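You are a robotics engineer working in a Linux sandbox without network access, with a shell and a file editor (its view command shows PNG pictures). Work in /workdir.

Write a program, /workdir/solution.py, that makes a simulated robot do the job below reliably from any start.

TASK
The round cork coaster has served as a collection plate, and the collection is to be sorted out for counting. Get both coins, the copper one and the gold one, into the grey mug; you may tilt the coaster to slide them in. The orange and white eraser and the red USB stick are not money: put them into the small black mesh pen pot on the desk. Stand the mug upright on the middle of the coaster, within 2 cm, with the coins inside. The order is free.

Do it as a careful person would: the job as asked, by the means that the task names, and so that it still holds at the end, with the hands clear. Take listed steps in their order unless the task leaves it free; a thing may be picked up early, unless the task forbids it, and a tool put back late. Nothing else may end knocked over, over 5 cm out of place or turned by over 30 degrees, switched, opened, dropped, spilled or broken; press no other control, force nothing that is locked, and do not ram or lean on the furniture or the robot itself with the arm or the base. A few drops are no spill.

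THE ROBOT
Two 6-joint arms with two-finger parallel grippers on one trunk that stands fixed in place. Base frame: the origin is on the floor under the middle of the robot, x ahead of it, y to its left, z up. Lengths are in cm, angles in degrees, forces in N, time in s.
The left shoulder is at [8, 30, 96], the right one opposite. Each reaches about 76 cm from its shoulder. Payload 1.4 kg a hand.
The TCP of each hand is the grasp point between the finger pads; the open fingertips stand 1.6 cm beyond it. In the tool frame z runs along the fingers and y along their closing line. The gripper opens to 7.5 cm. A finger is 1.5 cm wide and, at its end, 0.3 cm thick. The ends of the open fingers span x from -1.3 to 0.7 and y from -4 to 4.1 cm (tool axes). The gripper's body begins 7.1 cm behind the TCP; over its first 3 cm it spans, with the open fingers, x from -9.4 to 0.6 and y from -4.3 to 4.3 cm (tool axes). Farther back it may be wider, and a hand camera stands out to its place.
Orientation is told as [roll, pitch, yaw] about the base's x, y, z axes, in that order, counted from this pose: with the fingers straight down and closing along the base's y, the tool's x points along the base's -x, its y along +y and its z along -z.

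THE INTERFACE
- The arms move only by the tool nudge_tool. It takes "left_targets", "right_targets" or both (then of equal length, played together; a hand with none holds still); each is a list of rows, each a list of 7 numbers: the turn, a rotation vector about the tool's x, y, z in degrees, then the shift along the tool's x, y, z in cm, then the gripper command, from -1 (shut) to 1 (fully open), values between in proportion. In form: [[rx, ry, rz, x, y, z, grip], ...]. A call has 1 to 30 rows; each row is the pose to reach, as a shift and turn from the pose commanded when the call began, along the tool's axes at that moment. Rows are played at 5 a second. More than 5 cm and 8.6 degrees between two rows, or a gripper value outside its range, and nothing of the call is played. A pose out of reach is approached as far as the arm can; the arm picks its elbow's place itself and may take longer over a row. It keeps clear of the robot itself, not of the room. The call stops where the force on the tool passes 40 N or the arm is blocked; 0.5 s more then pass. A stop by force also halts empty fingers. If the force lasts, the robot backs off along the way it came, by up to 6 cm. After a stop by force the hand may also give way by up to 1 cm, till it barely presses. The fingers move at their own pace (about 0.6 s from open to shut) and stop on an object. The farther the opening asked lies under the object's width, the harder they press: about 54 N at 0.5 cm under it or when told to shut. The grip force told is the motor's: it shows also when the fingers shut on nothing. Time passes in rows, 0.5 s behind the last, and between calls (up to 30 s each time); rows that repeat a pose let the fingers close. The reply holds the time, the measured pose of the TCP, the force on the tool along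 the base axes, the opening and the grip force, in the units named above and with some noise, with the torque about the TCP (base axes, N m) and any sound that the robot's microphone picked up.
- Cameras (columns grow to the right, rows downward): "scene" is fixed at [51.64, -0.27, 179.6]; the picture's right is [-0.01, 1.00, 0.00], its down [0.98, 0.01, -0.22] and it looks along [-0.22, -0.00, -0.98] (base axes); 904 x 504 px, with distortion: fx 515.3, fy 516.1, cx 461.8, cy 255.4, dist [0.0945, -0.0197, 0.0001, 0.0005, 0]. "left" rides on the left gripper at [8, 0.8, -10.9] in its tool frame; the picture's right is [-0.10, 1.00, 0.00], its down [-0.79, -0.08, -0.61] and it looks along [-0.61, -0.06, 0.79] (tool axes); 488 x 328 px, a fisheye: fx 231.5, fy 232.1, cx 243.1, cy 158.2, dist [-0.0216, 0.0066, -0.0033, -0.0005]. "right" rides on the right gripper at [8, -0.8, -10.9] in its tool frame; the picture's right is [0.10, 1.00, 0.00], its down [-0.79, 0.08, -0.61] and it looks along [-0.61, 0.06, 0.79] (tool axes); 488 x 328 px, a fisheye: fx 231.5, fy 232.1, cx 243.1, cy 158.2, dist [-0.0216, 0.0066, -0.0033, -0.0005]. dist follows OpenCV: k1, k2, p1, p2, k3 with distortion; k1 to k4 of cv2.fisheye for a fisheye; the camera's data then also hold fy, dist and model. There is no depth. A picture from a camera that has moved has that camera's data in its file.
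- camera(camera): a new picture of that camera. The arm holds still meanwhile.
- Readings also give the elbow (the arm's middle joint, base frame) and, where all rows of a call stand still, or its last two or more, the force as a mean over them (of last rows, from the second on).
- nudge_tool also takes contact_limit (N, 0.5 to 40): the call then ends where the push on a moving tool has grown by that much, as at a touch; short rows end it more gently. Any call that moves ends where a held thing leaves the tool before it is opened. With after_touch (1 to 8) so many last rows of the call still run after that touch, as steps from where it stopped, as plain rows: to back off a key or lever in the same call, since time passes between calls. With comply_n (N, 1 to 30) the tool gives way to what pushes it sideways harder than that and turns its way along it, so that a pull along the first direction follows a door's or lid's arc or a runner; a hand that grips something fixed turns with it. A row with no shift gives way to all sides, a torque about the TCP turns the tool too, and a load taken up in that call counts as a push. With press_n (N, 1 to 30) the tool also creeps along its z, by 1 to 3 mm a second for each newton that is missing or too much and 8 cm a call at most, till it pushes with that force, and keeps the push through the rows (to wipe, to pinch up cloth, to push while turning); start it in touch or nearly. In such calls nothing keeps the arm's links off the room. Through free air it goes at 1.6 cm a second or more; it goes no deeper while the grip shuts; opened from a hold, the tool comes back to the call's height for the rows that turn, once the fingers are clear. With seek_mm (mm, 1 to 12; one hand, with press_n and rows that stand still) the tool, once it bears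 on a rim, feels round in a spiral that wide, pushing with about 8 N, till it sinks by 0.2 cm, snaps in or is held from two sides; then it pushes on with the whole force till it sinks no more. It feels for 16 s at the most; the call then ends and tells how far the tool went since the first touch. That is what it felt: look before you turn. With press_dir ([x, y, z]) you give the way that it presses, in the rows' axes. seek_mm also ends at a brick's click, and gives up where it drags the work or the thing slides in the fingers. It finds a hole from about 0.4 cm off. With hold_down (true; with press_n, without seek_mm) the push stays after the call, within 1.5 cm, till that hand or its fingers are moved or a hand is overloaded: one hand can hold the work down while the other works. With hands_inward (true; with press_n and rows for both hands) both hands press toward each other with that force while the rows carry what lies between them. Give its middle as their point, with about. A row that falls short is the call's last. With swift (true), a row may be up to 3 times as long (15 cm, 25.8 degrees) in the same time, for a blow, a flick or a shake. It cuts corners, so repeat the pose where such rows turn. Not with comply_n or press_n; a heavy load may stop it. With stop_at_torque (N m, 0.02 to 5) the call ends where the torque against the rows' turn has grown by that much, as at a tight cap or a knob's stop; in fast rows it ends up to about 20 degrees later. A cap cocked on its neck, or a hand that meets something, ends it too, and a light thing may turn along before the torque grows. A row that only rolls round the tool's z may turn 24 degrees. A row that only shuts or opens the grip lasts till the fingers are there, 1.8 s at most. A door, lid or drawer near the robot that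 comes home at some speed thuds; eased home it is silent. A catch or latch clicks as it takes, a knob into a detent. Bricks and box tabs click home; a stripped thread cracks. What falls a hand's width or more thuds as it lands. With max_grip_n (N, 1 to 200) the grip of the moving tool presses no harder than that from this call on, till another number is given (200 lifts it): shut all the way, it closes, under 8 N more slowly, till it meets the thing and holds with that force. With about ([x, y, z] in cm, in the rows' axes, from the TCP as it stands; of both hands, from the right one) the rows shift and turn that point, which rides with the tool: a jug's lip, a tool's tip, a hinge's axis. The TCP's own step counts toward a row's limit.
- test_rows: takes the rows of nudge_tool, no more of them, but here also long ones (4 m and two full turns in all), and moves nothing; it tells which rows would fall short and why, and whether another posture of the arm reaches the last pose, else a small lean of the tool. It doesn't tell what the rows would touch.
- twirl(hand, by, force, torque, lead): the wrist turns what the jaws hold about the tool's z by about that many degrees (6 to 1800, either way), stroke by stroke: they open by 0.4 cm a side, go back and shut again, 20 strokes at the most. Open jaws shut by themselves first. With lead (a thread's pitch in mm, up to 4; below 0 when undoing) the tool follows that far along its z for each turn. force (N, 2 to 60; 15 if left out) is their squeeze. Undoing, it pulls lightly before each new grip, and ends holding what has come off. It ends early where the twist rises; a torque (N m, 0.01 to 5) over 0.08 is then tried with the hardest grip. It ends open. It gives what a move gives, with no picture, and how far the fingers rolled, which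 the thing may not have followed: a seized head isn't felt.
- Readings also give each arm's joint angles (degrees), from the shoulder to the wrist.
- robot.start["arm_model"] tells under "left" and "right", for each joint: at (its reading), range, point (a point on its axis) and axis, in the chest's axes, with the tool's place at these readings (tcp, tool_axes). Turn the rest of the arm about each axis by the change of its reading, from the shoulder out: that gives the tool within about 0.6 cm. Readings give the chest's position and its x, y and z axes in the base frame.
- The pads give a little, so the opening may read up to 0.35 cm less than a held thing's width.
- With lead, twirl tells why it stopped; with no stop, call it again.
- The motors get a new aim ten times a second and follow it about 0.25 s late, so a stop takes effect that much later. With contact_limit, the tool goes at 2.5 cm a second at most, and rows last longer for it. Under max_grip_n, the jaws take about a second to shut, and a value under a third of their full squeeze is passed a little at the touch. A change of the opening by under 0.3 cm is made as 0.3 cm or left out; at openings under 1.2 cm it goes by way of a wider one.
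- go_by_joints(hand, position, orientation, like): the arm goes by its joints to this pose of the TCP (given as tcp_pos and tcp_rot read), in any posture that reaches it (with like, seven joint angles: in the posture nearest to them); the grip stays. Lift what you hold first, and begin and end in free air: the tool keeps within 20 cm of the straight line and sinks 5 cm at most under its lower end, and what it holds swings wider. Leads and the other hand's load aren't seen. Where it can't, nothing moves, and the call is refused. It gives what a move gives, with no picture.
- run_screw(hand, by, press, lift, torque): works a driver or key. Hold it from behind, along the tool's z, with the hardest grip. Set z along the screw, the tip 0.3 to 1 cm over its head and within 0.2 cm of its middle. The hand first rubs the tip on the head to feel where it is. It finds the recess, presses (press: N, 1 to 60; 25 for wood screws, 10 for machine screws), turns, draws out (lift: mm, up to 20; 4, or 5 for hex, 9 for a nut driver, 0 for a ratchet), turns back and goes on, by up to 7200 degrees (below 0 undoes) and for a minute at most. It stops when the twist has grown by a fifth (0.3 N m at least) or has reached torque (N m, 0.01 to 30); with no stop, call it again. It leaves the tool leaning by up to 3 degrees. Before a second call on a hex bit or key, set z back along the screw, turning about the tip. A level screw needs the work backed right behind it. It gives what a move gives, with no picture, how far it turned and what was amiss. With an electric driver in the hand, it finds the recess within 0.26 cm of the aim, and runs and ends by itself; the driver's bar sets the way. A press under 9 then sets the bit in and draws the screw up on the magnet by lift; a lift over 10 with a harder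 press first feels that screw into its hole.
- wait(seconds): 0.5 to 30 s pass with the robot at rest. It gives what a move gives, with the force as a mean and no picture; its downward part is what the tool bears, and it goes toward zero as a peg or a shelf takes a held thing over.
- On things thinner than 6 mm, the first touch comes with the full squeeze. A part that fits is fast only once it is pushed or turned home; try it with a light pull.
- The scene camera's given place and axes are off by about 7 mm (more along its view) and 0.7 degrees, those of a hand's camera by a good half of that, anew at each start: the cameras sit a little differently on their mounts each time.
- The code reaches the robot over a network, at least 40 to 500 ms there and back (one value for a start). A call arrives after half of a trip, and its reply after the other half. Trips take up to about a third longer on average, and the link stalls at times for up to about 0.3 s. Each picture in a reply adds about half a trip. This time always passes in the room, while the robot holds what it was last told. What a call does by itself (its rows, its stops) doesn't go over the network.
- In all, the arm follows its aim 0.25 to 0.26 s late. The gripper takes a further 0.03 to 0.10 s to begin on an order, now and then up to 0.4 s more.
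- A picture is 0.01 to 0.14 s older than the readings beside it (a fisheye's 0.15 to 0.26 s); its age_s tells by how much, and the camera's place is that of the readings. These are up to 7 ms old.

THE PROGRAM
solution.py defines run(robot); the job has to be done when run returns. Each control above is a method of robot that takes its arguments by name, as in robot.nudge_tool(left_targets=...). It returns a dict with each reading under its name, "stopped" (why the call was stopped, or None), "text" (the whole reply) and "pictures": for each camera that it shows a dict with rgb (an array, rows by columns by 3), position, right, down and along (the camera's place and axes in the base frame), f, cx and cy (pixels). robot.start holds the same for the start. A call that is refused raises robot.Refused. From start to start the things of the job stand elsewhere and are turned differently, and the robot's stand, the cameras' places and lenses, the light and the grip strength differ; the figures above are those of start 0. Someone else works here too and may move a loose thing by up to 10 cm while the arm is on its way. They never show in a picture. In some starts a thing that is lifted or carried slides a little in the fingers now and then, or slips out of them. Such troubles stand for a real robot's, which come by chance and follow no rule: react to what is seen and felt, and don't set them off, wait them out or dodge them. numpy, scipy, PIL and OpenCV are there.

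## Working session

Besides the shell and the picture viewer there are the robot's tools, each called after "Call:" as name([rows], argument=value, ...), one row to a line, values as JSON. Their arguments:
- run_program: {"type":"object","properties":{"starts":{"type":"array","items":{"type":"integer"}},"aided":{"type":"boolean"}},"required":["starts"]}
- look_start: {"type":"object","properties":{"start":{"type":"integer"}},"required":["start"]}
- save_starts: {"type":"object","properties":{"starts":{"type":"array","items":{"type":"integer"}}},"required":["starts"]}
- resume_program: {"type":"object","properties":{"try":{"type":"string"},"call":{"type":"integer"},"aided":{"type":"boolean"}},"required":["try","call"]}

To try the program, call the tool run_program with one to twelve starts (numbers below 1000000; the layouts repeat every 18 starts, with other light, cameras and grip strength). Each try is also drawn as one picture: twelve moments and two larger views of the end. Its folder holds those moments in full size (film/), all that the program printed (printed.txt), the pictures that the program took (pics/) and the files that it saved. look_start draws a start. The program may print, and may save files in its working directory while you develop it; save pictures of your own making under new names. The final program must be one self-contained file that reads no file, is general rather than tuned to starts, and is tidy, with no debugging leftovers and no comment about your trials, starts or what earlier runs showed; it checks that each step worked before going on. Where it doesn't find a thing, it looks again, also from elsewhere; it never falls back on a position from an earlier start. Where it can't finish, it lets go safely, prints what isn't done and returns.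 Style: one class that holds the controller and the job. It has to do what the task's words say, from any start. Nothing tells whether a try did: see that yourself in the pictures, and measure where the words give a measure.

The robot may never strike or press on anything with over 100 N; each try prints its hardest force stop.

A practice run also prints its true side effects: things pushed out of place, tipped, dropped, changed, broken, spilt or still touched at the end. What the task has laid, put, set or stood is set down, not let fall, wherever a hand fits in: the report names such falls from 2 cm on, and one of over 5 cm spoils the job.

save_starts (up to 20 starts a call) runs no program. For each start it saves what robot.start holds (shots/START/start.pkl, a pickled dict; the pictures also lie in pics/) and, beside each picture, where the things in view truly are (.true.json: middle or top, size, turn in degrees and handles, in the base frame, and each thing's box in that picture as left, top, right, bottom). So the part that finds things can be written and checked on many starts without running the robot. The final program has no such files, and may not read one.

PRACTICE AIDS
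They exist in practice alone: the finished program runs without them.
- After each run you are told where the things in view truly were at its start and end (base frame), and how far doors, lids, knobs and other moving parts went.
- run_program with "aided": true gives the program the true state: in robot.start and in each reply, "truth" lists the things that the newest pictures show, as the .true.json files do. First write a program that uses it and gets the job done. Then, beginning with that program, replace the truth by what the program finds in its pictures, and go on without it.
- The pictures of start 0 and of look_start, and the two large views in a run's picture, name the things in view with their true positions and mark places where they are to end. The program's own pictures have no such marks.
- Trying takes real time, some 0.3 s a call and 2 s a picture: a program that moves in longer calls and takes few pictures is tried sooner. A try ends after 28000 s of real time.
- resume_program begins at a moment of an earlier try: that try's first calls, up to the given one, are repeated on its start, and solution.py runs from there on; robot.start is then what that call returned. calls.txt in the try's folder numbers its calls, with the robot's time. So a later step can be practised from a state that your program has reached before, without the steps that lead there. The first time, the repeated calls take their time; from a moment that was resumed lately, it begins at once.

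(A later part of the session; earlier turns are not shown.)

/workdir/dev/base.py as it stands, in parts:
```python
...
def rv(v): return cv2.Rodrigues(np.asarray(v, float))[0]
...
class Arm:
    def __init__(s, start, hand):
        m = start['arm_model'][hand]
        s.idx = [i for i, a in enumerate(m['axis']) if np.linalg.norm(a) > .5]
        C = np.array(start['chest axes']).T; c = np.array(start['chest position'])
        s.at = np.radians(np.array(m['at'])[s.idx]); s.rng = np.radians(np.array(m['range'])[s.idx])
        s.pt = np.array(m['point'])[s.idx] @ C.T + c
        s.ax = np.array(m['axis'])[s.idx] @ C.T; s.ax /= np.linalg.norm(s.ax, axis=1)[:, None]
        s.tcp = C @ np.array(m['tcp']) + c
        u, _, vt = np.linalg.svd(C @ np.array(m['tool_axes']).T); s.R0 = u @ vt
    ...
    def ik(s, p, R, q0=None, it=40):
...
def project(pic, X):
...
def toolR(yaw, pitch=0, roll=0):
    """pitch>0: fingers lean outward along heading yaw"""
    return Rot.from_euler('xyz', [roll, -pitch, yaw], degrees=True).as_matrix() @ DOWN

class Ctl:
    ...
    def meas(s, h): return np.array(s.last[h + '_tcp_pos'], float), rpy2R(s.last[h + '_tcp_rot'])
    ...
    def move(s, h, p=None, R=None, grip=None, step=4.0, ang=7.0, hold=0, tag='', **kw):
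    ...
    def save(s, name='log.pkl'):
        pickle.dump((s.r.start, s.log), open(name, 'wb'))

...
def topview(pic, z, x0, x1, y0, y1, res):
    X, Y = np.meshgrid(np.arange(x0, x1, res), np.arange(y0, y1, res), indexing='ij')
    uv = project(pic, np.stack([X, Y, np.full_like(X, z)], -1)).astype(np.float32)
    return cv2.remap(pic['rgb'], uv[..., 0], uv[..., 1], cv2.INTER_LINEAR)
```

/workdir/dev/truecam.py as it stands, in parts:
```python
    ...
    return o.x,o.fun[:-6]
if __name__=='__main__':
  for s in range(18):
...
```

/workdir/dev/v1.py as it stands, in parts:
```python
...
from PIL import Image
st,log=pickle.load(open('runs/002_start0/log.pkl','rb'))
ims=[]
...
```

Call:
save_starts(starts=[36,37,38,39,40,41,42,43,44,45,46,47,48,49,50,51,52,53])

```text
shots/36: start.pkl, pics/000_scene.true.json, pics/000_right.true.json, pics/000_left.true.json
shots/37: start.pkl, pics/000_scene.true.json, pics/000_right.true.json, pics/000_left.true.json
shots/38: start.pkl, pics/000_scene.true.json, pics/000_right.true.json, pics/000_left.true.json
shots/39: start.pkl, pics/000_scene.true.json, pics/000_right.true.json, pics/000_left.true.json
shots/40: start.pkl, pics/000_scene.true.json, pics/000_right.true.json, pics/000_left.true.json
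shots/41: start.pkl, pics/000_scene.true.json, pics/000_right.true.json, pics/000_left.true.json
shots/42: start.pkl, pics/000_scene.true.json, pics/000_right.true.json, pics/000_left.true.json
shots/43: start.pkl, pics/000_scene.true.json, pics/000_right.true.json, pics/000_left.true.json
shots/44: start.pkl, pics/000_scene.true.json, pics/000_right.true.json, pics/000_left.true.json
shots/45: start.pkl, pics/000_scene.true.json, pics/000_right.true.json, pics/000_left.true.json
shots/46: start.pkl, pics/000_scene.true.json, pics/000_right.true.json, pics/000_left.true.json
shots/47: start.pkl, pics/000_scene.true.json, pics/000_right.true.json, pics/000_left.true.json
shots/48: start.pkl, pics/000_scene.true.json, pics/000_right.true.json, pics/000_left.true.json
shots/49: start.pkl, pics/000_scene.true.json, pics/000_right.true.json, pics/000_left.true.json
shots/50: start.pkl, pics/000_scene.true.json, pics/000_right.true.json, pics/000_left.true.json
shots/51: start.pkl, pics/000_scene.true.json, pics/000_right.true.json, pics/000_left.true.json
shots/52: start.pkl, pics/000_scene.true.json, pics/000_right.true.json, pics/000_left.true.json
shots/53: start.pkl, pics/000_scene.true.json, pics/000_right.true.json, pics/000_left.true.json
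```

```bash
cd /workdir; cat > dev/t4.py <<'E'
from base import *
import json
from PIL import Image
for s in (0,18,36,9,27,45):
    th=json.load(open(f'shots/{s}/pics/000_scene.true.json'))['things']
    print(s,[(t['name'],t['centre'][:2]) for t in th if t['name'] in('coin','mug','eraser','pen pot','red usb stick')])
ims=[]
for s in (18,20,21,27,29,33,38,41,45,47,51,52):
    p=pickle.load(open(f'shots/{s}/start.pkl','rb'))['pictures']['scene']
    y0=-70 if s%18==9 else -45
    ims.append(topview(p,75.6,10,76,y0,y0+80,.17))
Image.fromarray(np.vstack([np.hstack(ims[i:i+4]) for i in (0,4,8)])).save('dev/v.png')
E
python3 dev/t4.py
```

```text
0 [('coin', [26.4, 18.8]), ('mug', [39.4, -7.4]), ('coin', [25.5, 22.7]), ('eraser', [58.2, -8.7]), ('pen pot', [58.1, -23.3]), ('red usb stick', [45.9, -15.6])]
18 [('coin', [26.4, 18.8]), ('mug', [39.4, -7.4]), ('coin', [25.5, 22.7]), ('eraser', [58.2, -8.7]), ('pen pot', [58.1, -23.3]), ('red usb stick', [45.9, -15.6])]
36 [('coin', [26.4, 18.8]), ('mug', [39.4, -7.4]), ('coin', [25.5, 22.7]), ('eraser', [58.2, -8.7]), ('pen pot', [58.1, -23.3]), ('red usb stick', [45.9, -15.6])]
9 [('coin', [22.0, -7.5]), ('mug', [35.4, -28.2]), ('coin', [26.0, -7.5]), ('eraser', [38.1, -58.9]), ('pen pot', [30.9, -50.2]), ('red usb stick', [21.5, -48.5])]
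27 [('coin', [22.0, -7.5]), ('mug', [35.4, -28.2]), ('coin', [26.0, -7.5]), ('eraser', [38.1, -58.9]), ('pen pot', [30.9, -50.2]), ('red usb stick', [21.5, -48.5])]
45 [('coin', [22.0, -7.5]), ('mug', [35.4, -28.2]), ('coin', [26.0, -7.5]), ('eraser', [38.1, -58.9]), ('pen pot', [30.9, -50.2]), ('red usb stick', [21.5, -48.5])]
```

View /workdir/dev/v.png

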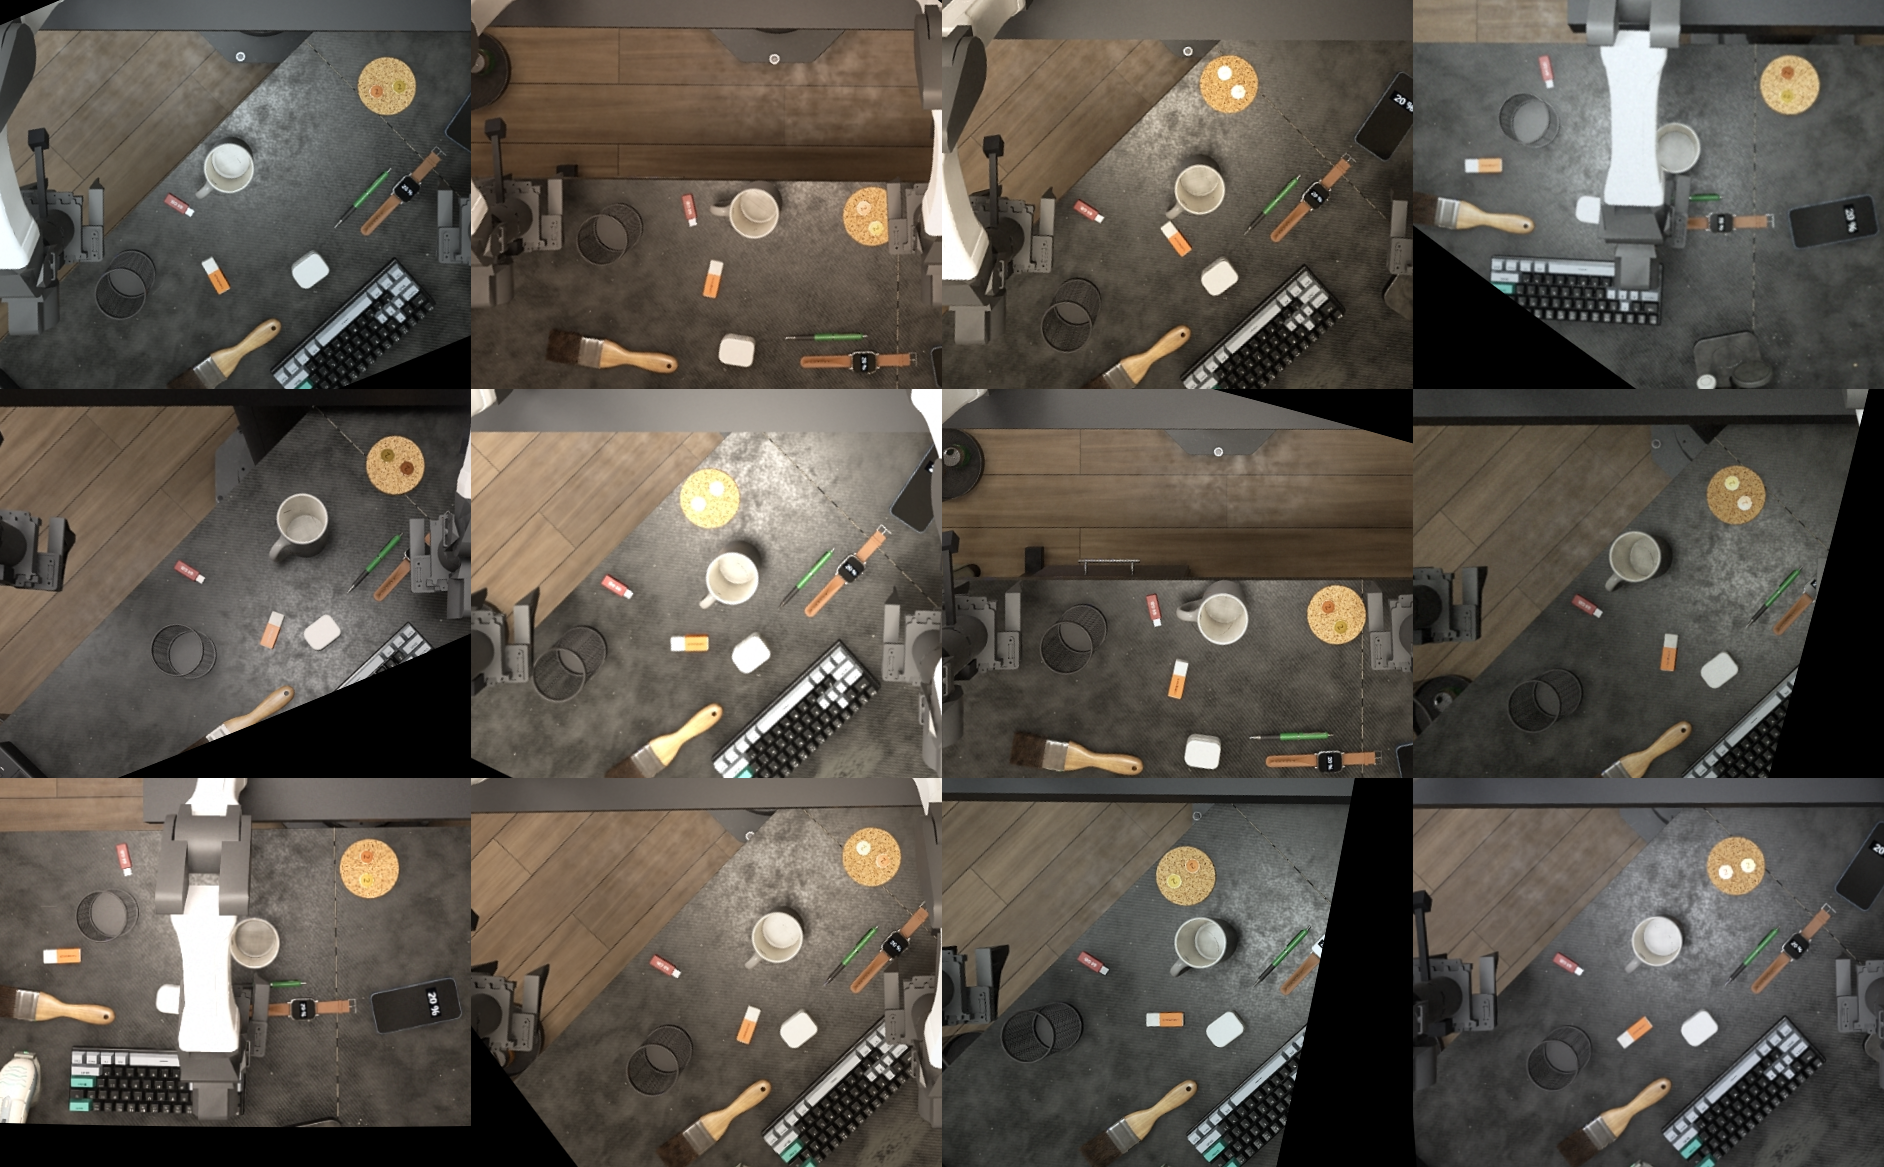

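```bash
cd /workdir; cat >> dev/base.py <<'E'

class Ctl2(Ctl):
    def __init__(s, robot):
        super().__init__(robot)
        s.arm = {h: Arm(robot.start, h) for h in ('left', 'right')}
        s.T = {}
        for t in robot.start.get('truth', []) if isinstance(robot.start.get('truth'), list) else []:
            if 'centre' in t and 'size' in t: s.T.setdefault(t['name'], []).append(t)
    def q(s, h): return np.radians(np.array(s.last[h + '_joint angles'])[s.arm[h].idx])
    def heading(s, h, p): return np.degrees(np.arctan2(p[1] - s.arm[h].pt[0][1], p[0] - s.arm[h].pt[0][0]))
    def go(s, h, p, R, **kw):
        q, e = s.arm[h].ik(np.array(p, float), R, s.q(h))
        if e > .1: print('UNREACHABLE', kw.get('tag'), p, e, np.degrees(q).round()); return None
        return s.move(h, p, R, **kw)
    def shot(s, h, tag):
        r = s.r.camera(camera=h); s.log.append((tag, h, None, None, dict(r, reading={k: v for k, v in s.last.items() if k not in ('pictures', 'text')})))
        return r['pictures'][h]
E
cat > dev/p2.py <<'E'
def run(robot):
    c = Ctl2(robot)
    if not c.T: print(type(robot.start['truth']), str(robot.start['truth'])[:600]); return
    co = np.mean([t['centre'] for t in c.T['coin']], 0)
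    m = c.T['mug'][0]; mug = np.array(m['centre']) - 1.9 * np.array([np.cos(np.radians(m['yaw'])), np.sin(np.radians(m['yaw'])), 0])
    h = 'left' if co[1] > -5 else 'right'
    a = c.heading(h, co)
    c.go(h, c.cmd[h][0] + [0, 0, 5], toolR(0, 10), tag='up')
    f = np.array([np.cos(np.radians(a)), np.sin(np.radians(a)), 0])
    c.go(h, np.r_[co[:2], 92] + 7 * f, toolR(a, 0), tag='co'); c.shot(h, 'coaster')
    for z, pit, d in ((85, 0, 5), (81, 0, 3), (81, 15, 3), (79.5, 0, 0)):
        c.go(h, np.r_[co[:2], z] + d * f, toolR(a, pit), tag='co'); c.shot(h, 'coaster')
    c.move(h, grip=-0.1, hold=3, tag='part'); c.shot(h, 'coaster')
    c.move(h, grip=-1, hold=3, tag='shut'); c.shot(h, 'coaster')
    for ax in (2, 0, 1):
        for d in (.2, .2, .2, .2, .2, -.2, -.2, -.2, -.2, -.2):
            c.move(h, c.cmd[h][0] + d * np.eye(3)[ax], tag='step%d %.1f' % (ax, d))
    c.shot(h, 'coaster')
    for k in range(16):
        c.move(h, c.cmd[h][0] - [0, 0, .25], tag='down')
        if c.meas(h)[0][2] - c.cmd[h][0][2] > 1.3: break
    c.shot(h, 'touch')
    c.move(h, c.cmd[h][0] + [0, 0, 3], tag='up'); c.shot(h, 'coaster')
    c.move(h, c.cmd[h][0] - [0, 0, 4], tag='limit', contact_limit=4, step=.5); print(c.last['text'][:400])
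    c.move(h, c.cmd[h][0] + [0, 0, 0], tag='zero')
    c.move(h, c.cmd[h][0] + [0, 0, 15], grip=1, tag='up')
    a = c.heading(h, mug); f = np.array([np.cos(np.radians(a)), np.sin(np.radians(a)), 0])
    for z, pit, d in ((94, 20, 2), (90, 20, 0), (87.5, 20, 0)):
        if c.go(h, np.r_[mug[:2], z] + d * f, toolR(a, pit), tag='mug'): c.shot(h, 'mug')
    c.move(h, c.cmd[h][0] + [0, 0, 5], tag='up')
    if h == 'left': c.go(h, [32, 25, 94], toolR(0, 10), tag='home')
    h = 'right'
    c.go(h, c.cmd[h][0] + [0, 0, 4], c.cmd[h][1], tag='up')
    for name, zs in (('red usb stick', (92, 88)), ('eraser', (93, 89)), ('pen pot', (94, 90, 88))):
        p = np.array(c.T[name][0]['centre']); a = c.heading(h, p); f = np.array([np.cos(np.radians(a)), np.sin(np.radians(a)), 0])
        for z in zs:
            for pit in (10, 20, 30, 40):
                if c.go(h, np.r_[p[:2], z] - (2 * f if name != 'pen pot' else 0), toolR(a, pit), tag=name): c.shot(h, name); break
        c.move(h, c.cmd[h][0] + [0, 0, 4], tag='up')
    c.save()
E
cat dev/base.py dev/p2.py > solution.py
```

```text
(no output)
```

Call:
run_program(starts=[0], aided=true)

```text
start 0: the program ran to its end; ended at 77 s after 93 calls; force stops 0; side effects: none; picture: runs/005_start0/film.png
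truly, at the start (base frame, cm): coin middle [26.4, 18.8, 75.7], turned 102.0 degrees; mug middle [39.4, -7.4, 79.7], turned -45.0 degrees; coin middle [25.5, 22.7, 75.7], turned 102.0 degrees; eraser middle [58.2, -8.7, 75.6], turned -150.0 degrees; pen pot middle [58.1, -23.3, 79.9], turned -119.0 degrees; red usb stick middle [45.9, -15.6, 75.4], turned 143.0 degrees; coaster top [25.5, 20.6, 75.6], turned 102.0 degrees; buckle watch strap middle [39.2, 27.7, 75.2], turned to 0.9 degrees (shut -20.0, open 75.0); smart watch middle [43.1, 24.0, 75.5], turned 47.0 degrees; blue phone middle [29.5, 37.3, 75.4], turned 56.0 degrees; long watch strap middle [47.9, 19.6, 75.2], turned to 0.8 degrees (shut -20.0, open 75.0); pen middle [44.8, 16.5, 75.5], turned -43.0 degrees; phone charging disc middle [56.0, 42.6, 88.1], turned to -0.0 degrees (shut 0.0, open 73.0); coaster middle [25.5, 20.6, 75.3], turned 102.0 degrees; control key middle [57.0, 22.0, 77.6], slid to -0.0 (shut 0.0, open 0.4); shift key middle [59.1, 22.6, 77.6], slid to -0.0 (shut 0.0, open 0.4)
truly, at the end (base frame, cm): coin middle [26.4, 18.8, 75.7], turned 102.0 degrees; mug middle [39.4, -7.4, 79.7], turned -45.0 degrees; coin middle [25.5, 22.7, 75.7], turned 102.0 degrees; eraser middle [58.2, -8.7, 75.6], turned -150.0 degrees; pen pot middle [61.9, -17.3, 79.9], turned -119.0 degrees; red usb stick middle [45.9, -15.6, 75.4], turned 143.0 degrees; coaster top [25.4, 20.7, 75.6], turned 102.0 degrees; coaster middle [25.4, 20.7, 75.3], turned 102.0 degrees; buckle watch strap middle [39.2, 27.7, 75.2], turned to 0.9 degrees (shut -20.0, open 75.0); smart watch middle [43.1, 24.0, 75.5], turned 47.0 degrees; pen middle [44.8, 16.5, 75.5], turned -43.0 degrees; paint brush middle [73.0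, -6.9, 75.8], turned -54.0 degrees; long watch strap middle [47.9, 19.6, 75.2], turned to 0.8 degrees (shut -20.0, open 75.0); phone charging disc middle [56.0, 42.6, 88.1], turned to -0.0 degrees (shut 0.0, open 73.0); control key middle [57.0, 22.0, 77.6], slid to -0.0 (shut 0.0, open 0.4); system key middle [58.6, 20.2, 77.6], slid to -0.0 (shut 0.0, open 0.4)
truly, parts that move: buckle watch strap turns from -20 (shut) to 75 (open) degrees: 0.9 at the start, 0.9 to 0.9 on the way, 0.9 at the end; long watch strap turns from -20 (shut) to 75 (open) degrees: 0.8 at the start, 0.8 to 0.8 on the way, 0.8 at the end; phone charging disc turns from 0 (shut) to 73 (open) degrees: -0 at the start, -0 to -0 on the way, -0 at the end; control key slides from 0 (shut) to 4 (open) mm: -0 at the start, -0 to -0 on the way, -0 at the end; shift key slides from 0 (shut) to 4 (open) mm: -0 at the start, -0 to -0 on the way, -0 at the end; system key slides from 0 (shut) to 4 (open) mm: -0 at the start, -0 to -0 on the way, -0 at the end; earbud case lid turns from 0 (shut) to 105 (open) degrees: -0 at the start, -0 to -0 on the way, -0 at the end; space bar slides from 0 (shut) to 4 (open) mm: -0 at the start, -0 to -0 on the way, -0 at the end
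ft t 59.7 cmd [38.06 -6.06 90.  ] err [-0.01  0.07  2.2 ] [ 0.  -0.   0.2] F [8.6, -7.5, 1.1] open 7.48 0.1 stop None []
mug left t 60.8 cmd [38.06 -6.06 87.5 ] err [0.09 0.25 2.44] [-0.  -0.1  0.3] F [5.5, -7.0, 1.4] open 7.48 0.0 stop None []
up left t 62.1 cmd [38.06 -6.06 92.5 ] err [-0.03  0.24  2.01] [0.1 0.1 0.2] F [-2.8, 2.6, -2.9] open 7.48 0.1 stop None []
home left t 64.3 cmd [32. 25. 94.] err [0.16 0.01 2.31] [-0.3 -0.6 -0.1] F [5.8, -3.6, 1.9] open 7.48 0.0 stop None []
up right t 65.2 cmd [ 39.81 -30.22  92.46] err [-0.12 -0.04 -0.48] [-0.   0.9 -0.1] F [0.8, 0.6, -2.1] open 7.5 0.1 stop None []
red usb stick right t 66.6 cmd [ 44.02 -16.28  92.  ] err [-0.26 -0.07  0.27] [ 0.2 -0.  -0.3] F [-8.7, -3.7, -1.8] open 7.5 0.0 stop None []
red usb stick right t 67.7 cmd [ 44.02 -16.28  88.  ] err [ 0.13 -0.06  0.41] [ 0.4 -0.4 -0.3] F [1.9, 1.4, 2.4] open 7.5 0.1 stop None []
up right t 68.8 cmd [ 44.02 -16.28  92.  ] err [-0.04 -0.09 -0.55] [-0.2  1.  -0.3] F [-3.1, -0.4, -2.4] open 7.5 0.1 stop None []
UNREACHABLE eraser [56.34805407 -9.45517964 93.        ] 3.3315836399387635 [22. 58. 32. 76. 90. -0.]
UNREACHABLE eraser [56.34805407 -9.45517964 93.        ] 0.7753608281273827 [22. 62. 24. 74. 90. -0.]
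eraser right t 70.2 cmd [56.35 -9.46 93.  ] err [-0.04  0.01  0.57] [ 0.  -0.1 -0.1] F [-12.1, -5.0, -2.7] open 7.5 0.2 stop None []
UNREACHABLE eraser [56.34805407 -9.45517964 89.        ] 2.8389478075225796 [22. 75.  7. 86. 90. -0.]
eraser right t 71.5 cmd [56.35 -9.46 89.  ] err [0.47 0.22 0.93] [ 0.7 -1.4 -0.1] F [-9.8, -5.4, -0.1] open 7.5 0.0 stop None []
up right t 72.6 cmd [56.35 -9.46 93.  ] err [ 0.1   0.13 -2.48] [ 0.4 -0.7 -0. ] F [-4.6, -2.2, 1.3] open 7.5 0.0 stop None []
UNREACHABLE pen pot [ 58.1 -23.3  94. ] 2.9682656171246355 [ 7. 60. 25. 79. 90. -0.]
pen pot right t 74.0 cmd [ 58.1 -23.3  94. ] err [ 0.01 -0.11 -3.54] [-0.1  0.4 -0. ] F [0.4, 0.8, 0.0] open 7.5 0.0 stop None []
UNREACHABLE pen pot [ 58.1 -23.3  90. ] 1.4072778146363092 [ 7. 76.  2. 88. 90. -0.]
pen pot right t 75.1 cmd [ 58.1 -23.3  90. ] err [-0.19 -0.12 -3.24] [-0.   0.  -0.1] F [10.0, 1.1, 1.1] open 7.5 0.3 stop None []
UNREACHABLE pen pot [ 58.1 -23.3  88. ] 1.5208361768088352 [ 7. 75.  8. 87. 90. -0.]
pen pot right t 76.2 cmd [ 58.1 -23.3  88. ] err [ 0.1  -0.03 -1.63] [ 0.6 -1.1  0.1] F [8.5, 0.9, 6.7] open 7.48 0.0 stop None []
up right t 77.3 cmd [ 58.1 -23.3  92. ] err [-0.19 -0.07 -2.53] [ 0.4 -0.6 -0. ] F [-12.2, -0.8, -2.2] open 7.5 0.1 stop None []
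```

```bash
cd /workdir; cut -c1-170 runs/005_start0/printed.txt | head -75; cat > dev/sheet.py <<'E'
import sys; from base import *
from PIL import Image
st,log=pickle.load(open(sys.argv[1]+'/log.pkl','rb'))
ims=[]
for i,(tag,h,p,R,r) in enumerate(log):
    if p is None and h!='scene' and (len(sys.argv)<3 or tag in sys.argv[2:]):
        im=r['pictures'][h]['rgb'].copy(); cv2.putText(im,f'{i} {tag}',(5,15),0,.5,(255,255,0)); ims.append(im)
while len(ims)%4: ims.append(ims[0]*0)
Image.fromarray(np.vstack([np.hstack(ims[i:i+4]) for i in range(0,len(ims),4)])).save('dev/v.png')
E
python3 dev/sheet.py runs/005_start0
```

```text
up left t 1.0 cmd [39.72 29.8  93.57] err [-0.01  0.08 -0.2 ] [ 0.   0.2 -0.3] F [2.6, -1.4, -0.3] open 7.5 0.1 stop None []
co left t 2.5 cmd [32.3 17.8 92. ] err [0.16 0.05 0.2 ] [-0.3 -0.5 -0. ] F [-3.0, 1.0, -0.9] open 7.5 0.1 stop None []
co left t 3.8 cmd [30.49 18.65 85.  ] err [ 0.32 -0.1   0.36] [-0.3 -0.7  0.1] F [0.6, -1.2, 1.3] open 7.5 0.1 stop None []
co left t 5.2 cmd [28.67 19.49 81.  ] err [ 0.37 -0.02  0.33] [-0.3 -0.7  0.1] F [0.7, -0.7, 2.0] open 7.5 0.1 stop None []
co left t 6.8 cmd [28.67 19.49 81.  ] err [-0.   -0.01 -0.04] [ 0.3  0.5 -0.1] F [4.5, -1.2, -2.1] open 7.5 0.0 stop None []
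co left t 8.3 cmd [25.95 20.75 79.5 ] err [ 0.05  0.   -0.06] [-0.2 -0.1  0.1] F [-3.5, 2.1, 1.0] open 7.5 0.0 stop None []
part left t 10.2 cmd [25.95 20.75 79.5 ] err [ 0.04  0.04 -0.08] [-0.1 -0.   0.2] F [-1.4, -0.1, 0.8] open 3.38 0.2 stop None []
shut left t 12.1 cmd [25.95 20.75 79.5 ] err [ 0.05  0.03 -0.08] [-0.1 -0.   0.2] F [-0.7, -0.4, -0.5] open 0.0 41.2 stop None []
step2 0.2 left t 13.1 cmd [25.95 20.75 79.7 ] err [-0.11  0.06 -0.24] [0.  0.3 0.1] F [-0.7, 0.8, -0.5] open 0.0 41.5 stop None []
step2 0.2 left t 14.0 cmd [25.95 20.75 79.9 ] err [-0.22  0.11 -0.37] [0.2 0.6 0.2] F [0.9, -1.9, -3.0] open 0.0 41.5 stop None []
step2 0.2 left t 14.8 cmd [25.95 20.75 80.1 ] err [-0.3   0.06 -0.38] [ 0.2  0.6 -0. ] F [0.9, 0.7, -3.8] open 0.0 41.7 stop None []
step2 0.2 left t 15.7 cmd [25.95 20.75 80.3 ] err [-0.29  0.14 -0.37] [0.2 0.6 0.1] F [-0.5, 0.0, -1.9] open 0.0 41.4 stop None []
step2 0.2 left t 16.5 cmd [25.95 20.75 80.5 ] err [-0.23  0.13 -0.35] [0.2 0.7 0.1] F [0.6, -0.3, -2.4] open 0.0 41.6 stop None []
step2 -0.2 left t 17.4 cmd [25.95 20.75 80.3 ] err [-0.18  0.04 -0.18] [0.1 0.5 0.1] F [1.3, -0.9, -0.4] open 0.0 41.7 stop None []
step2 -0.2 left t 18.2 cmd [25.95 20.75 80.1 ] err [-0.02  0.03 -0.  ] [-0.   0.1  0.1] F [0.3, -1.8, 1.4] open 0.0 41.3 stop None []
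step2 -0.2 left t 19.1 cmd [25.95 20.75 79.9 ] err [ 0.2  -0.09  0.08] [-0.3 -0.3  0.1] F [-0.3, 0.0, 2.9] open 0.0 41.6 stop None []
step2 -0.2 left t 19.9 cmd [25.95 20.75 79.7 ] err [ 0.18 -0.1   0.18] [-0.3 -0.3  0.1] F [-0.8, 1.1, 1.7] open 0.0 41.5 stop None []
step2 -0.2 left t 20.8 cmd [25.95 20.75 79.5 ] err [ 0.2  -0.08  0.2 ] [-0.2 -0.2  0.1] F [0.8, 0.1, 1.6] open 0.0 41.5 stop None []
step0 0.2 left t 21.7 cmd [26.15 20.75 79.5 ] err [-0.06  0.    0.06] [-0.1  0.   0.1] F [-3.1, 1.7, 0.9] open 0.0 41.7 stop None []
step0 0.2 left t 22.5 cmd [26.35 20.75 79.5 ] err [-0.12 -0.07  0.11] [-0.1 -0.   0.1] F [-5.1, 1.9, 2.4] open 0.0 41.9 stop None []
step0 0.2 left t 23.4 cmd [26.55 20.75 79.5 ] err [-0.24 -0.12  0.05] [-0.1  0.   0.1] F [-2.5, 0.5, -0.1] open 0.0 41.6 stop None []
step0 0.2 left t 24.2 cmd [26.75 20.75 79.5 ] err [-0.22 -0.06  0.04] [-0.1  0.  -0. ] F [-3.6, -0.7, 0.2] open 0.0 41.2 stop None []
step0 0.2 left t 25.1 cmd [26.95 20.75 79.5 ] err [-0.17 -0.07  0.09] [-0.2 -0.1 -0. ] F [-4.1, 1.2, 0.2] open 0.0 41.6 stop None []
step0 -0.2 left t 25.9 cmd [26.75 20.75 79.5 ] err [ 0.01 -0.08  0.1 ] [-0.2 -0.1 -0. ] F [-1.2, -0.7, 0.0] open 0.0 41.0 stop None []
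step0 -0.2 left t 26.8 cmd [26.55 20.75 79.5 ] err [ 0.1  -0.05  0.04] [-0.1 -0.  -0.1] F [2.0, 0.3, 0.1] open 0.0 41.4 stop None []
step0 -0.2 left t 27.6 cmd [26.35 20.75 79.5 ] err [ 0.02  0.08 -0.04] [ 0.   0.3 -0. ] F [2.5, -1.9, -0.7] open 0.0 41.3 stop None []
step0 -0.2 left t 28.5 cmd [26.15 20.75 79.5 ] err [-0.07  0.12 -0.14] [ 0.2  0.6 -0.1] F [2.9, -1.8, -3.2] open 0.0 41.2 stop None []
step0 -0.2 left t 29.3 cmd [25.95 20.75 79.5 ] err [ 0.04  0.06 -0.06] [ 0.1  0.4 -0.1] F [2.7, -0.4, -0.8] open 0.0 41.6 stop None []
step1 0.2 left t 30.2 cmd [25.95 20.95 79.5 ] err [ 0.03  0.   -0.09] [0.1 0.5 0.1] F [2.3, -0.4, -1.2] open 0.0 41.4 stop None []
step1 0.2 left t 31.0 cmd [25.95 21.15 79.5 ] err [ 0.04 -0.16 -0.11] [ 0.1  0.5 -0. ] F [2.9, -1.8, -1.0] open 0.0 42.0 stop None []
step1 0.2 left t 31.9 cmd [25.95 21.35 79.5 ] err [-0.07 -0.18 -0.09] [ 0.1  0.5 -0. ] F [2.3, -1.4, -1.5] open 0.0 41.5 stop None []
step1 0.2 left t 32.7 cmd [25.95 21.55 79.5 ] err [-0.09 -0.2  -0.09] [0.1 0.5 0.1] F [0.9, -2.4, -0.6] open 0.0 41.7 stop None []
step1 0.2 left t 33.6 cmd [25.95 21.75 79.5 ] err [-0.07 -0.11  0.01] [0.1 0.4 0.1] F [1.8, -2.0, -0.5] open 0.0 41.1 stop None []
step1 -0.2 left t 34.4 cmd [25.95 21.55 79.5 ] err [-0.1   0.02 -0.03] [ 0.   0.3 -0. ] F [2.8, 0.1, -1.5] open 0.0 41.3 stop None []
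step1 -0.2 left t 35.3 cmd [25.95 21.35 79.5 ] err [-0.1   0.13 -0.05] [ 0.   0.3 -0. ] F [0.3, 1.1, 0.2] open 0.0 41.4 stop None []
step1 -0.2 left t 36.1 cmd [25.95 21.15 79.5 ] err [-0.21  0.1  -0.04] [ 0.   0.3 -0. ] F [0.2, 2.0, -0.9] open 0.0 41.5 stop None []
step1 -0.2 left t 37.0 cmd [25.95 20.95 79.5 ] err [-0.28  0.13 -0.03] [ 0.   0.3 -0.1] F [0.0, 1.2, -0.2] open 0.0 41.3 stop None []
step1 -0.2 left t 37.8 cmd [25.95 20.75 79.5 ] err [-0.24  0.2  -0.02] [-0.   0.2 -0.1] F [-1.9, 2.3, 0.2] open 0.0 41.6 stop None []
down left t 38.9 cmd [25.95 20.75 79.25] err [-0.19  0.19  0.2 ] [-0.   0.1 -0.1] F [-1.2, 1.8, 0.6] open 0.0 41.4 stop None []
down left t 39.7 cmd [25.95 20.75 79.  ] err [-0.1   0.1   0.14] [-0.1  0.  -0.1] F [-1.2, 2.1, 0.5] open 0.0 41.8 stop None []
down left t 40.6 cmd [25.95 20.75 78.75] err [0.01 0.05 0.13] [-0.1 -0.  -0.1] F [-0.4, 1.3, 1.7] open 0.0 41.6 stop None []
down left t 41.5 cmd [25.95 20.75 78.5 ] err [0.16 0.03 0.22] [-0.3 -0.4 -0. ] F [0.3, 1.2, 1.3] open 0.0 42.1 stop None []
down left t 42.3 cmd [25.95 20.75 78.25] err [0.08 0.05 0.22] [-0.2 -0.2 -0.1] F [-1.1, -0.3, 1.9] open 0.0 41.5 stop None []
down left t 43.1 cmd [25.95 20.75 78.  ] err [ 0.17 -0.02  0.16] [-0.3 -0.4 -0. ] F [0.8, 0.8, 1.6] open 0.0 41.7 stop None []
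down left t 44.0 cmd [25.95 20.75 77.75] err [ 0.12 -0.09  0.23] [-0.3 -0.3 -0. ] F [1.1, 0.4, 1.0] open 0.0 41.8 stop None []
down left t 44.8 cmd [25.95 20.75 77.5 ] err [ 0.04 -0.05  0.27] [-0.3 -0.3 -0. ] F [0.5, 0.7, 1.7] open 0.0 41.7 stop None []
down left t 45.7 cmd [25.95 20.75 77.25] err [ 0.07 -0.07  0.31] [-0.3 -0.4 -0. ] F [0.5, 1.4, 4.2] open 0.0 41.9 stop None []
down left t 46.5 cmd [25.95 20.75 77.  ] err [ 0.08 -0.1   0.2 ] [-0.3 -0.3 -0. ] F [0.4, 1.5, 1.1] open 0.0 41.4 stop None []
down left t 47.4 cmd [25.95 20.75 76.75] err [ 0.1  -0.09  0.42] [-0.3 -0.3 -0. ] F [-0.1, 0.4, 3.6] open 0.0 41.7 stop None []
down left t 48.2 cmd [25.95 20.75 76.5 ] err [ 0.1  -0.08  0.62] [-0.3 -0.3 -0. ] F [-1.8, 0.2, 7.7] open 0.0 41.4 stop None []
down left t 49.1 cmd [25.95 20.75 76.25] err [ 0.12 -0.04  0.85] [-0.2 -0.4  0.1] F [-1.7, 0.9, 10.8] open 0.0 41.8 stop None []
down left t 50.0 cmd [25.95 20.75 76.  ] err [ 0.11 -0.06  1.09] [-0.2 -0.4  0.1] F [-2.1, 1.0, 13.4] open 0.0 42.3 stop None []
down left t 50.8 cmd [25.95 20.75 75.75] err [ 0.12 -0.05  1.32] [-0.  -0.1  0.1] F [-1.6, 1.0, 15.9] open 0.0 42.0 stop None []
up left t 51.9 cmd [25.95 20.75 78.75] err [-0.58  0.32 -0.31] [ 0.5  1.2 -0. ] F [0.6, -0.3, -3.5] open 0.0 41.4 stop None []
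limit left t 53.9 cmd [25.95 20.75 74.75] err [0.11 0.01 2.47] [-0.2 -0.2  0.1] F [0.0, 0.0, 0.6] open 0.0 41.9 stop stopped in row 6 (left hand): the force on the tool c
clock: 53.9
left_tcp_pos: [26.06, 20.76, 77.22]
left_tcp_rot: [-0.1, -0.3, -24.8]
left_wrist_force: [0.0, 0.0, 0.6]
left_ft_torque: [0.02, 0.07, 0.01]
left_opening: 0.0
left_gripper_force: 41.9
left_joint angles: [24.7, 19.1, 0.0, 136.0, 24.7, 89.9, -0.1]
left_elbow: [15.62, 25.62, 121.0]
right_tcp_pos: [39.82, -30.23, 88.47]
right_tcp_rot: [-0.3, -0.3, 0.1]
right_wrist_force: [0.6, -0.4, 0.3]
rig
zero left t 54.8 cmd [25.95 20.75 74.75] err [0.13 0.   2.47] [-0.2 -0.2  0.1] F [0.0, 0.6, 1.2] open 0.0 41.5 stop None []
up left t 56.2 cmd [25.95 20.75 89.75] err [-0.26  0.13  2.14] [-0.   0.2 -0.1] F [-0.6, 1.5, -2.4] open 7.48 0.0 stop None []
mug left t 58.5 cmd [39.39 -7.55 94.  ] err [-0.04  0.07  3.03] [-0.9 -0.8  0.4] F [4.0, -3.1, 1.6] open 7.48 0.1 stop None []
mug left t 59.7 cmd [38.06 -6.06 90.  ] err [-0.01  0.07  2.2 ] [ 0.  -0.   0.2] F [8.6, -7.5, 1.1] open 7.48 0.1 stop None []
mug left t 60.8 cmd [38.06 -6.06 87.5 ] err [0.09 0.25 2.44] [-0.  -0.1  0.3] F [5.5, -7.0, 1.4] open 7.48 0.0 stop None []
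up left t 62.1 cmd [38.06 -6.06 92.5 ] err [-0.03  0.24  2.01] [0.1 0.1 0.2] F [-2.8, 2.6, -2.9] open 7.48 0.1 stop None []
home left t 64.3 cmd [32. 25. 94.] err [0.16 0.01 2.31] [-0.3 -0.6 -0.1] F [5.8, -3.6, 1.9] open 7.48 0.0 stop None []
```

View /workdir/dev/v.png

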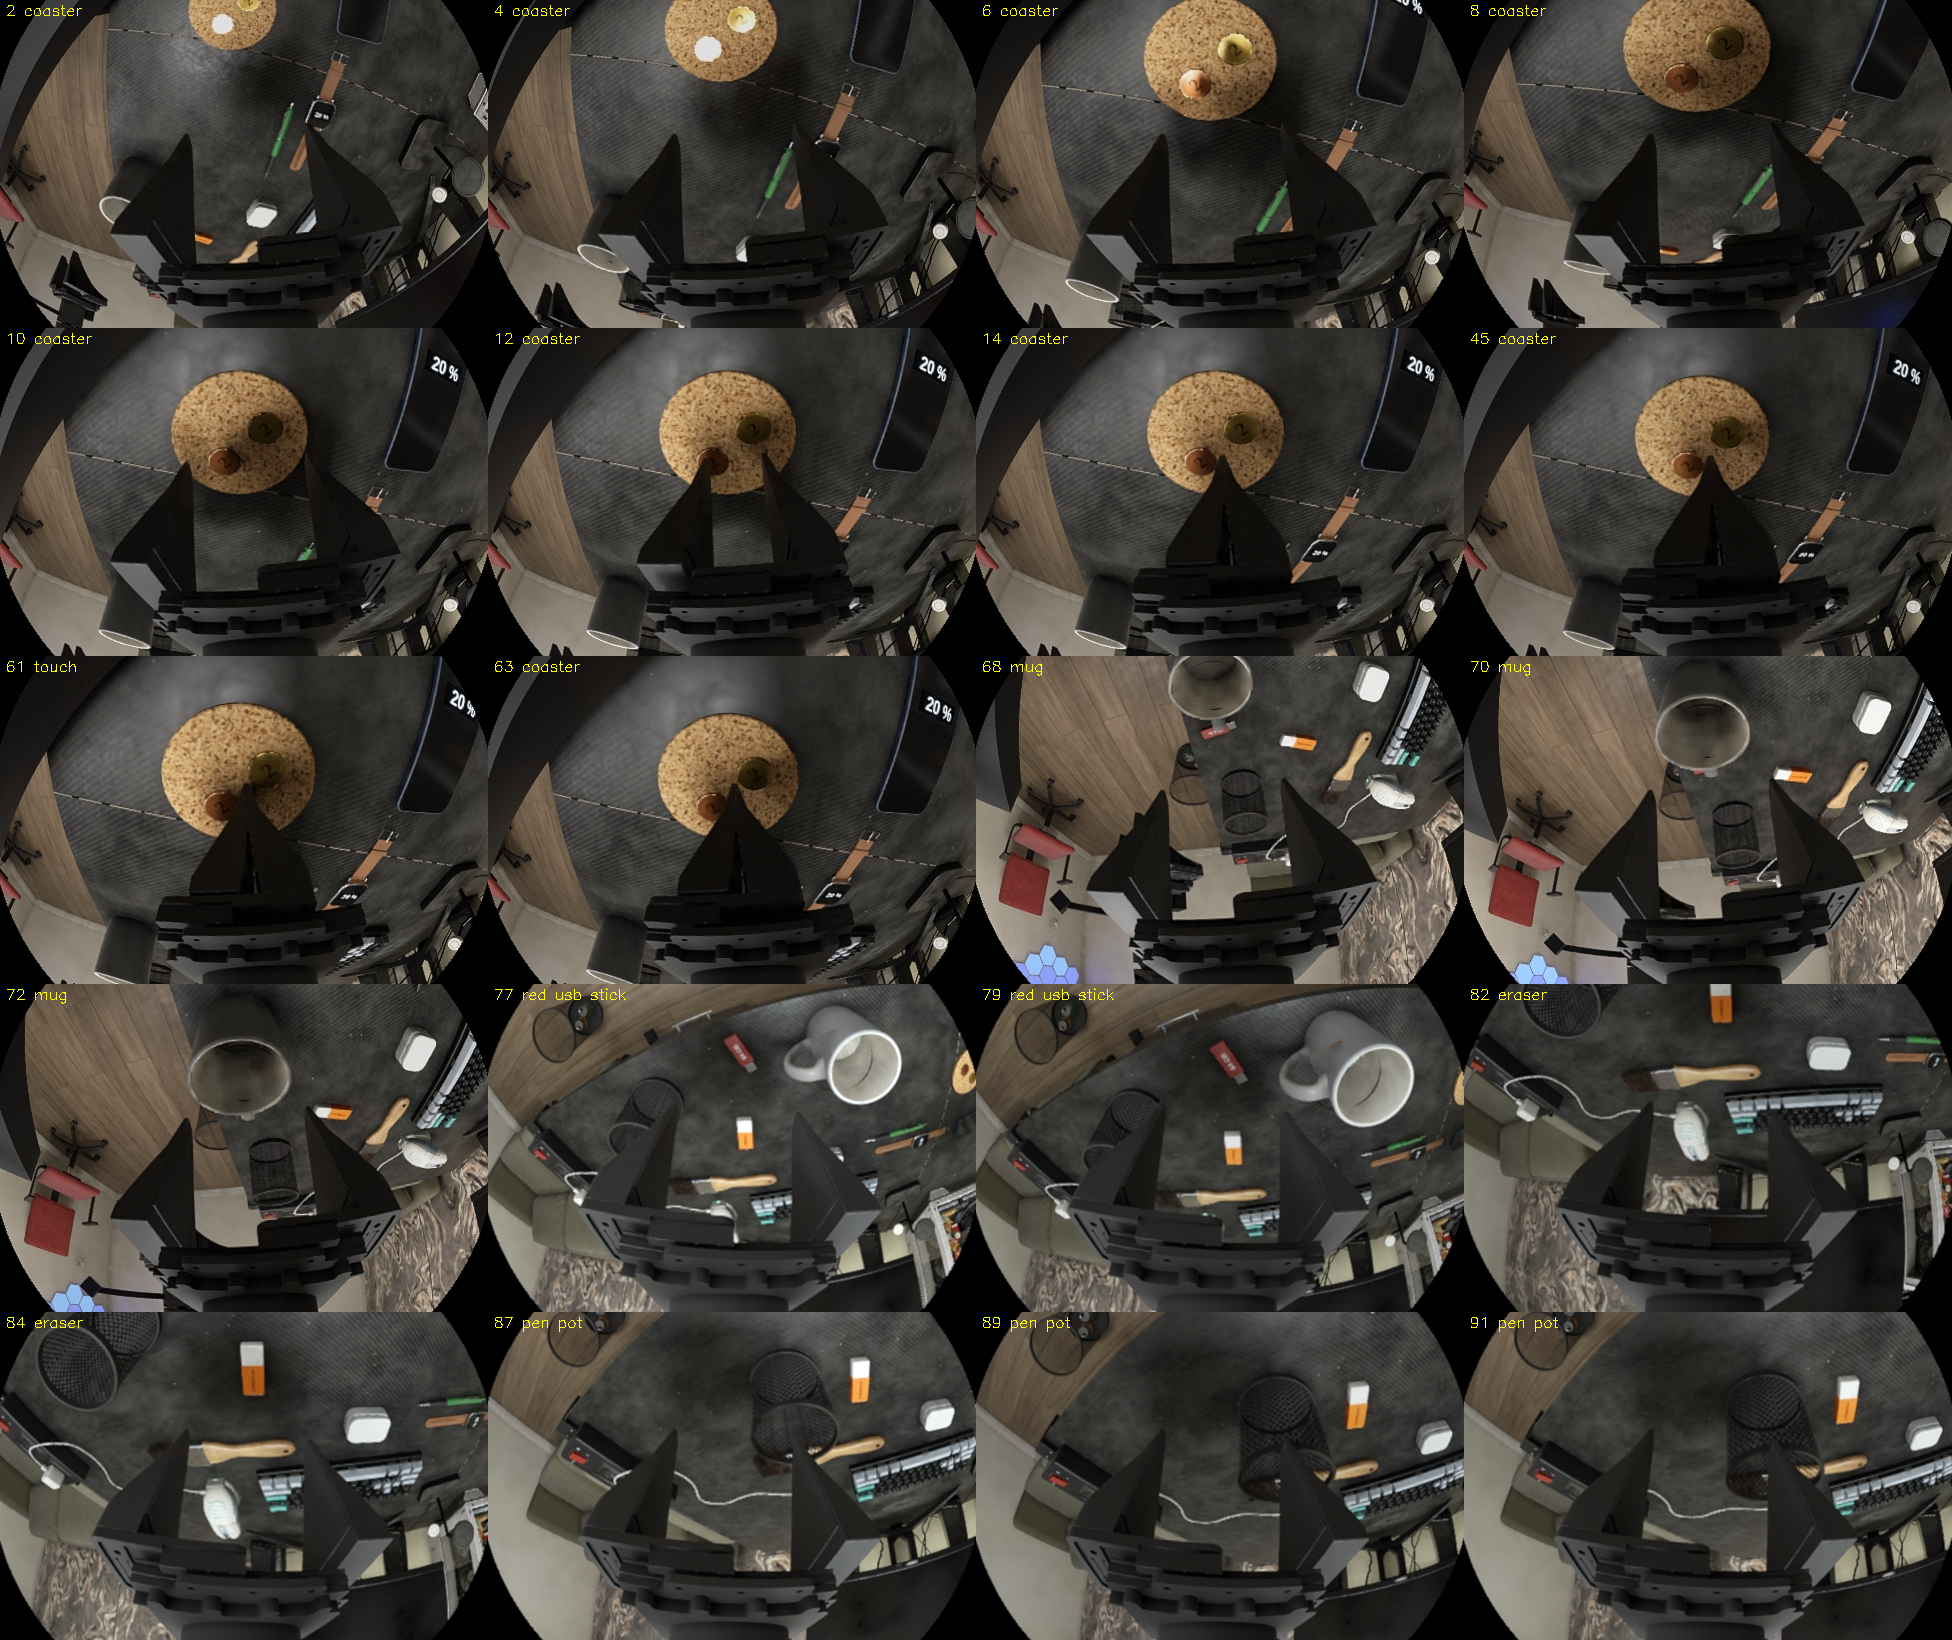

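```bash
cd /workdir; cat > dev/fit.py <<'E'
from base import *
from scipy.ndimage import map_coordinates, gaussian_filter
def moved(pic,x):
    R=rv(np.radians(x[3:6])); q=dict(pic); q['position']=pic['position']+x[:3]
    for k in ('right','down','along'): q[k]=R@pic[k]
    return q
def edges(F,uv,n,rng,sign=1):
    """strongest fall of F along n within rng px"""
    t=np.arange(-rng-1,rng+1.01,.5)
    P=uv[:,None]+t[None,:,None]*n[:,None]
    tg=np.c_[-n[:,1],n[:,0]]
    V=sum(map_coordinates(F,[(P+k*tg[:,None])[...,1],(P+k*tg[:,None])[...,0]],order=1,cval=np.nan) for k in (-1,0,1))/3
    G=sign*(V[:,:-4]-V[:,4:]); G=np.nan_to_num(G,nan=-1e3); t=t[2:-2]
    i=np.clip(G.argmax(1),1,G.shape[1]-2); r=np.arange(len(i))
    a,b,c=G[r,i-1],G[r,i],G[r,i+1]
    off=t[i]+.5*np.clip(.5*(a-c)/np.minimum(a-2*b+c,-1e-6),-1,1)
    return off,np.where(np.isnan(V).any(1),0,b)
A=np.linspace(0,2*np.pi,120,endpoint=False); U=np.c_[np.cos(A),np.sin(A),0*A]
def normals(uv):
    t=np.roll(uv,-1,0)-np.roll(uv,1,0); n=np.c_[t[:,1],-t[:,0]]; n/=np.linalg.norm(n,axis=1)[:,None]
    return n*np.sign(np.sum(n*(uv-uv.mean(0))))
def coaster_outline(pic,c):
    P=np.r_[c[:2],75.6]+5*U
    P[:,2]-=.6*(((pic['position']-P)*U).sum(1)>0)
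    return P
def fit_coaster(pic,c,show=None):
    rgb=pic['rgb'].astype(float); F=gaussian_filter(rgb[...,0]-rgb[...,2],.6)
    x=np.zeros(6)
    for rng in (20,10,4,2.5,2.5):
        q=moved(pic,x); P=coaster_outline(q,c); uv=project(q,P); n=normals(uv)
        off,w=edges(F,uv,n,rng); ok=w>.4*np.percentile(w,75); tgt=uv+off[:,None]*n
        pr=np.array([.1,.1,.1,.02,.02,1]) if rng<5 else np.array([1,1,3,2,2,2])
        f=lambda x:np.r_[((project(moved(pic,x),P)-tgt)*n).sum(1)[ok],x*pr]
        o=least_squares(f,x,loss='cauchy',f_scale=max(.4,rng/5)); x=o.x
    return x,np.median(np.abs(o.fun[:-6])),ok.sum(),tgt[ok]
if __name__=='__main__':
    import sys
    st,log=pickle.load(open(sys.argv[1]+'/log.pkl','rb'))
    for i,(tag,h,p,R,r) in enumerate(log):
        if tag in('coaster','touch'):
            pic=r['pictures'][h]; c=[t['top'] for t in st['truth'] if t['name']=='coaster' and 'top' in t][0]
            x,res,n,_=fit_coaster(pic,np.array(c)); P=np.array(r['reading'][h+'_tcp_pos'])
            print(i,tag,P,x.round(2),res.round(2),n,'tcp',(x[:3]+(rv(np.radians(x[3:]))-np.eye(3))@(P-pic['position'])).round(2))
E
python3 dev/fit.py runs/005_start0; python3 - <<'E'
import sys; sys.path.insert(0,'/workdir/dev')
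from base import *
from PIL import Image
st,log=pickle.load(open('/workdir/runs/005_start0/log.pkl','rb'))
ims=[cv2.resize((255*(log[i][4]['pictures']['left']['rgb'][30:200,150:330]/255.)**.7).astype(np.uint8),None,fx=3.5,fy=3.5,interpolation=cv2.INTER_CUBIC) for i in (10,12,61)]
Image.fromarray(np.hstack(ims)).save('/workdir/dev/v.png')
E
```

```text
2 coaster [32.46 17.85 92.2 ] [ 0.72 -0.23  0.32  0.62  1.15  0.  ] 0.07 68 tcp [ 0.5  -0.11  0.14]
4 coaster [30.81 18.55 85.36] [ 0.5  -0.36  0.46  0.97  1.04  0.  ] 0.09 82 tcp [ 0.3  -0.17  0.27]
6 coaster [29.04 19.47 81.33] [ 0.04 -0.37  0.33  0.81 -0.12 -0.  ] 0.11 102 tcp [ 0.07 -0.22  0.29]
8 coaster [28.67 19.48 80.96] [-0.02 -0.24  0.21  0.62 -0.22 -0.  ] 0.08 92 tcp [ 0.01 -0.14  0.19]
10 coaster [26.   20.75 79.44] [-0.3  -0.18  0.03  0.13 -1.46 -0.  ] 0.18 117 tcp [-0.02 -0.16  0.2 ]
12 coaster [25.99 20.79 79.42] [-0.26 -0.18  0.03  0.07 -1.46 -0.  ] 0.17 106 tcp [ 0.01 -0.16  0.21]
14 coaster [26.   20.78 79.42] [-0.32 -0.17  0.02  0.11 -1.66 -0.  ] 0.15 108 tcp [-0.01 -0.15  0.22]
45 coaster [25.71 20.95 79.48] [-0.23 -0.08  0.01  0.01 -1.52 -0.  ] 0.13 107 tcp [ 0.06 -0.08  0.2 ]
61 touch [26.07 20.7  77.07] [-0.19 -0.17  0.11  0.15 -1.38  0.  ] 0.18 101 tcp [ 0.07 -0.14  0.27]
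63 coaster [25.37 21.07 78.44] [-0.32 -0.16 -0.11  0.06 -1.46 -0.  ] 0.2 101 tcp [-0.04 -0.15  0.06]
```

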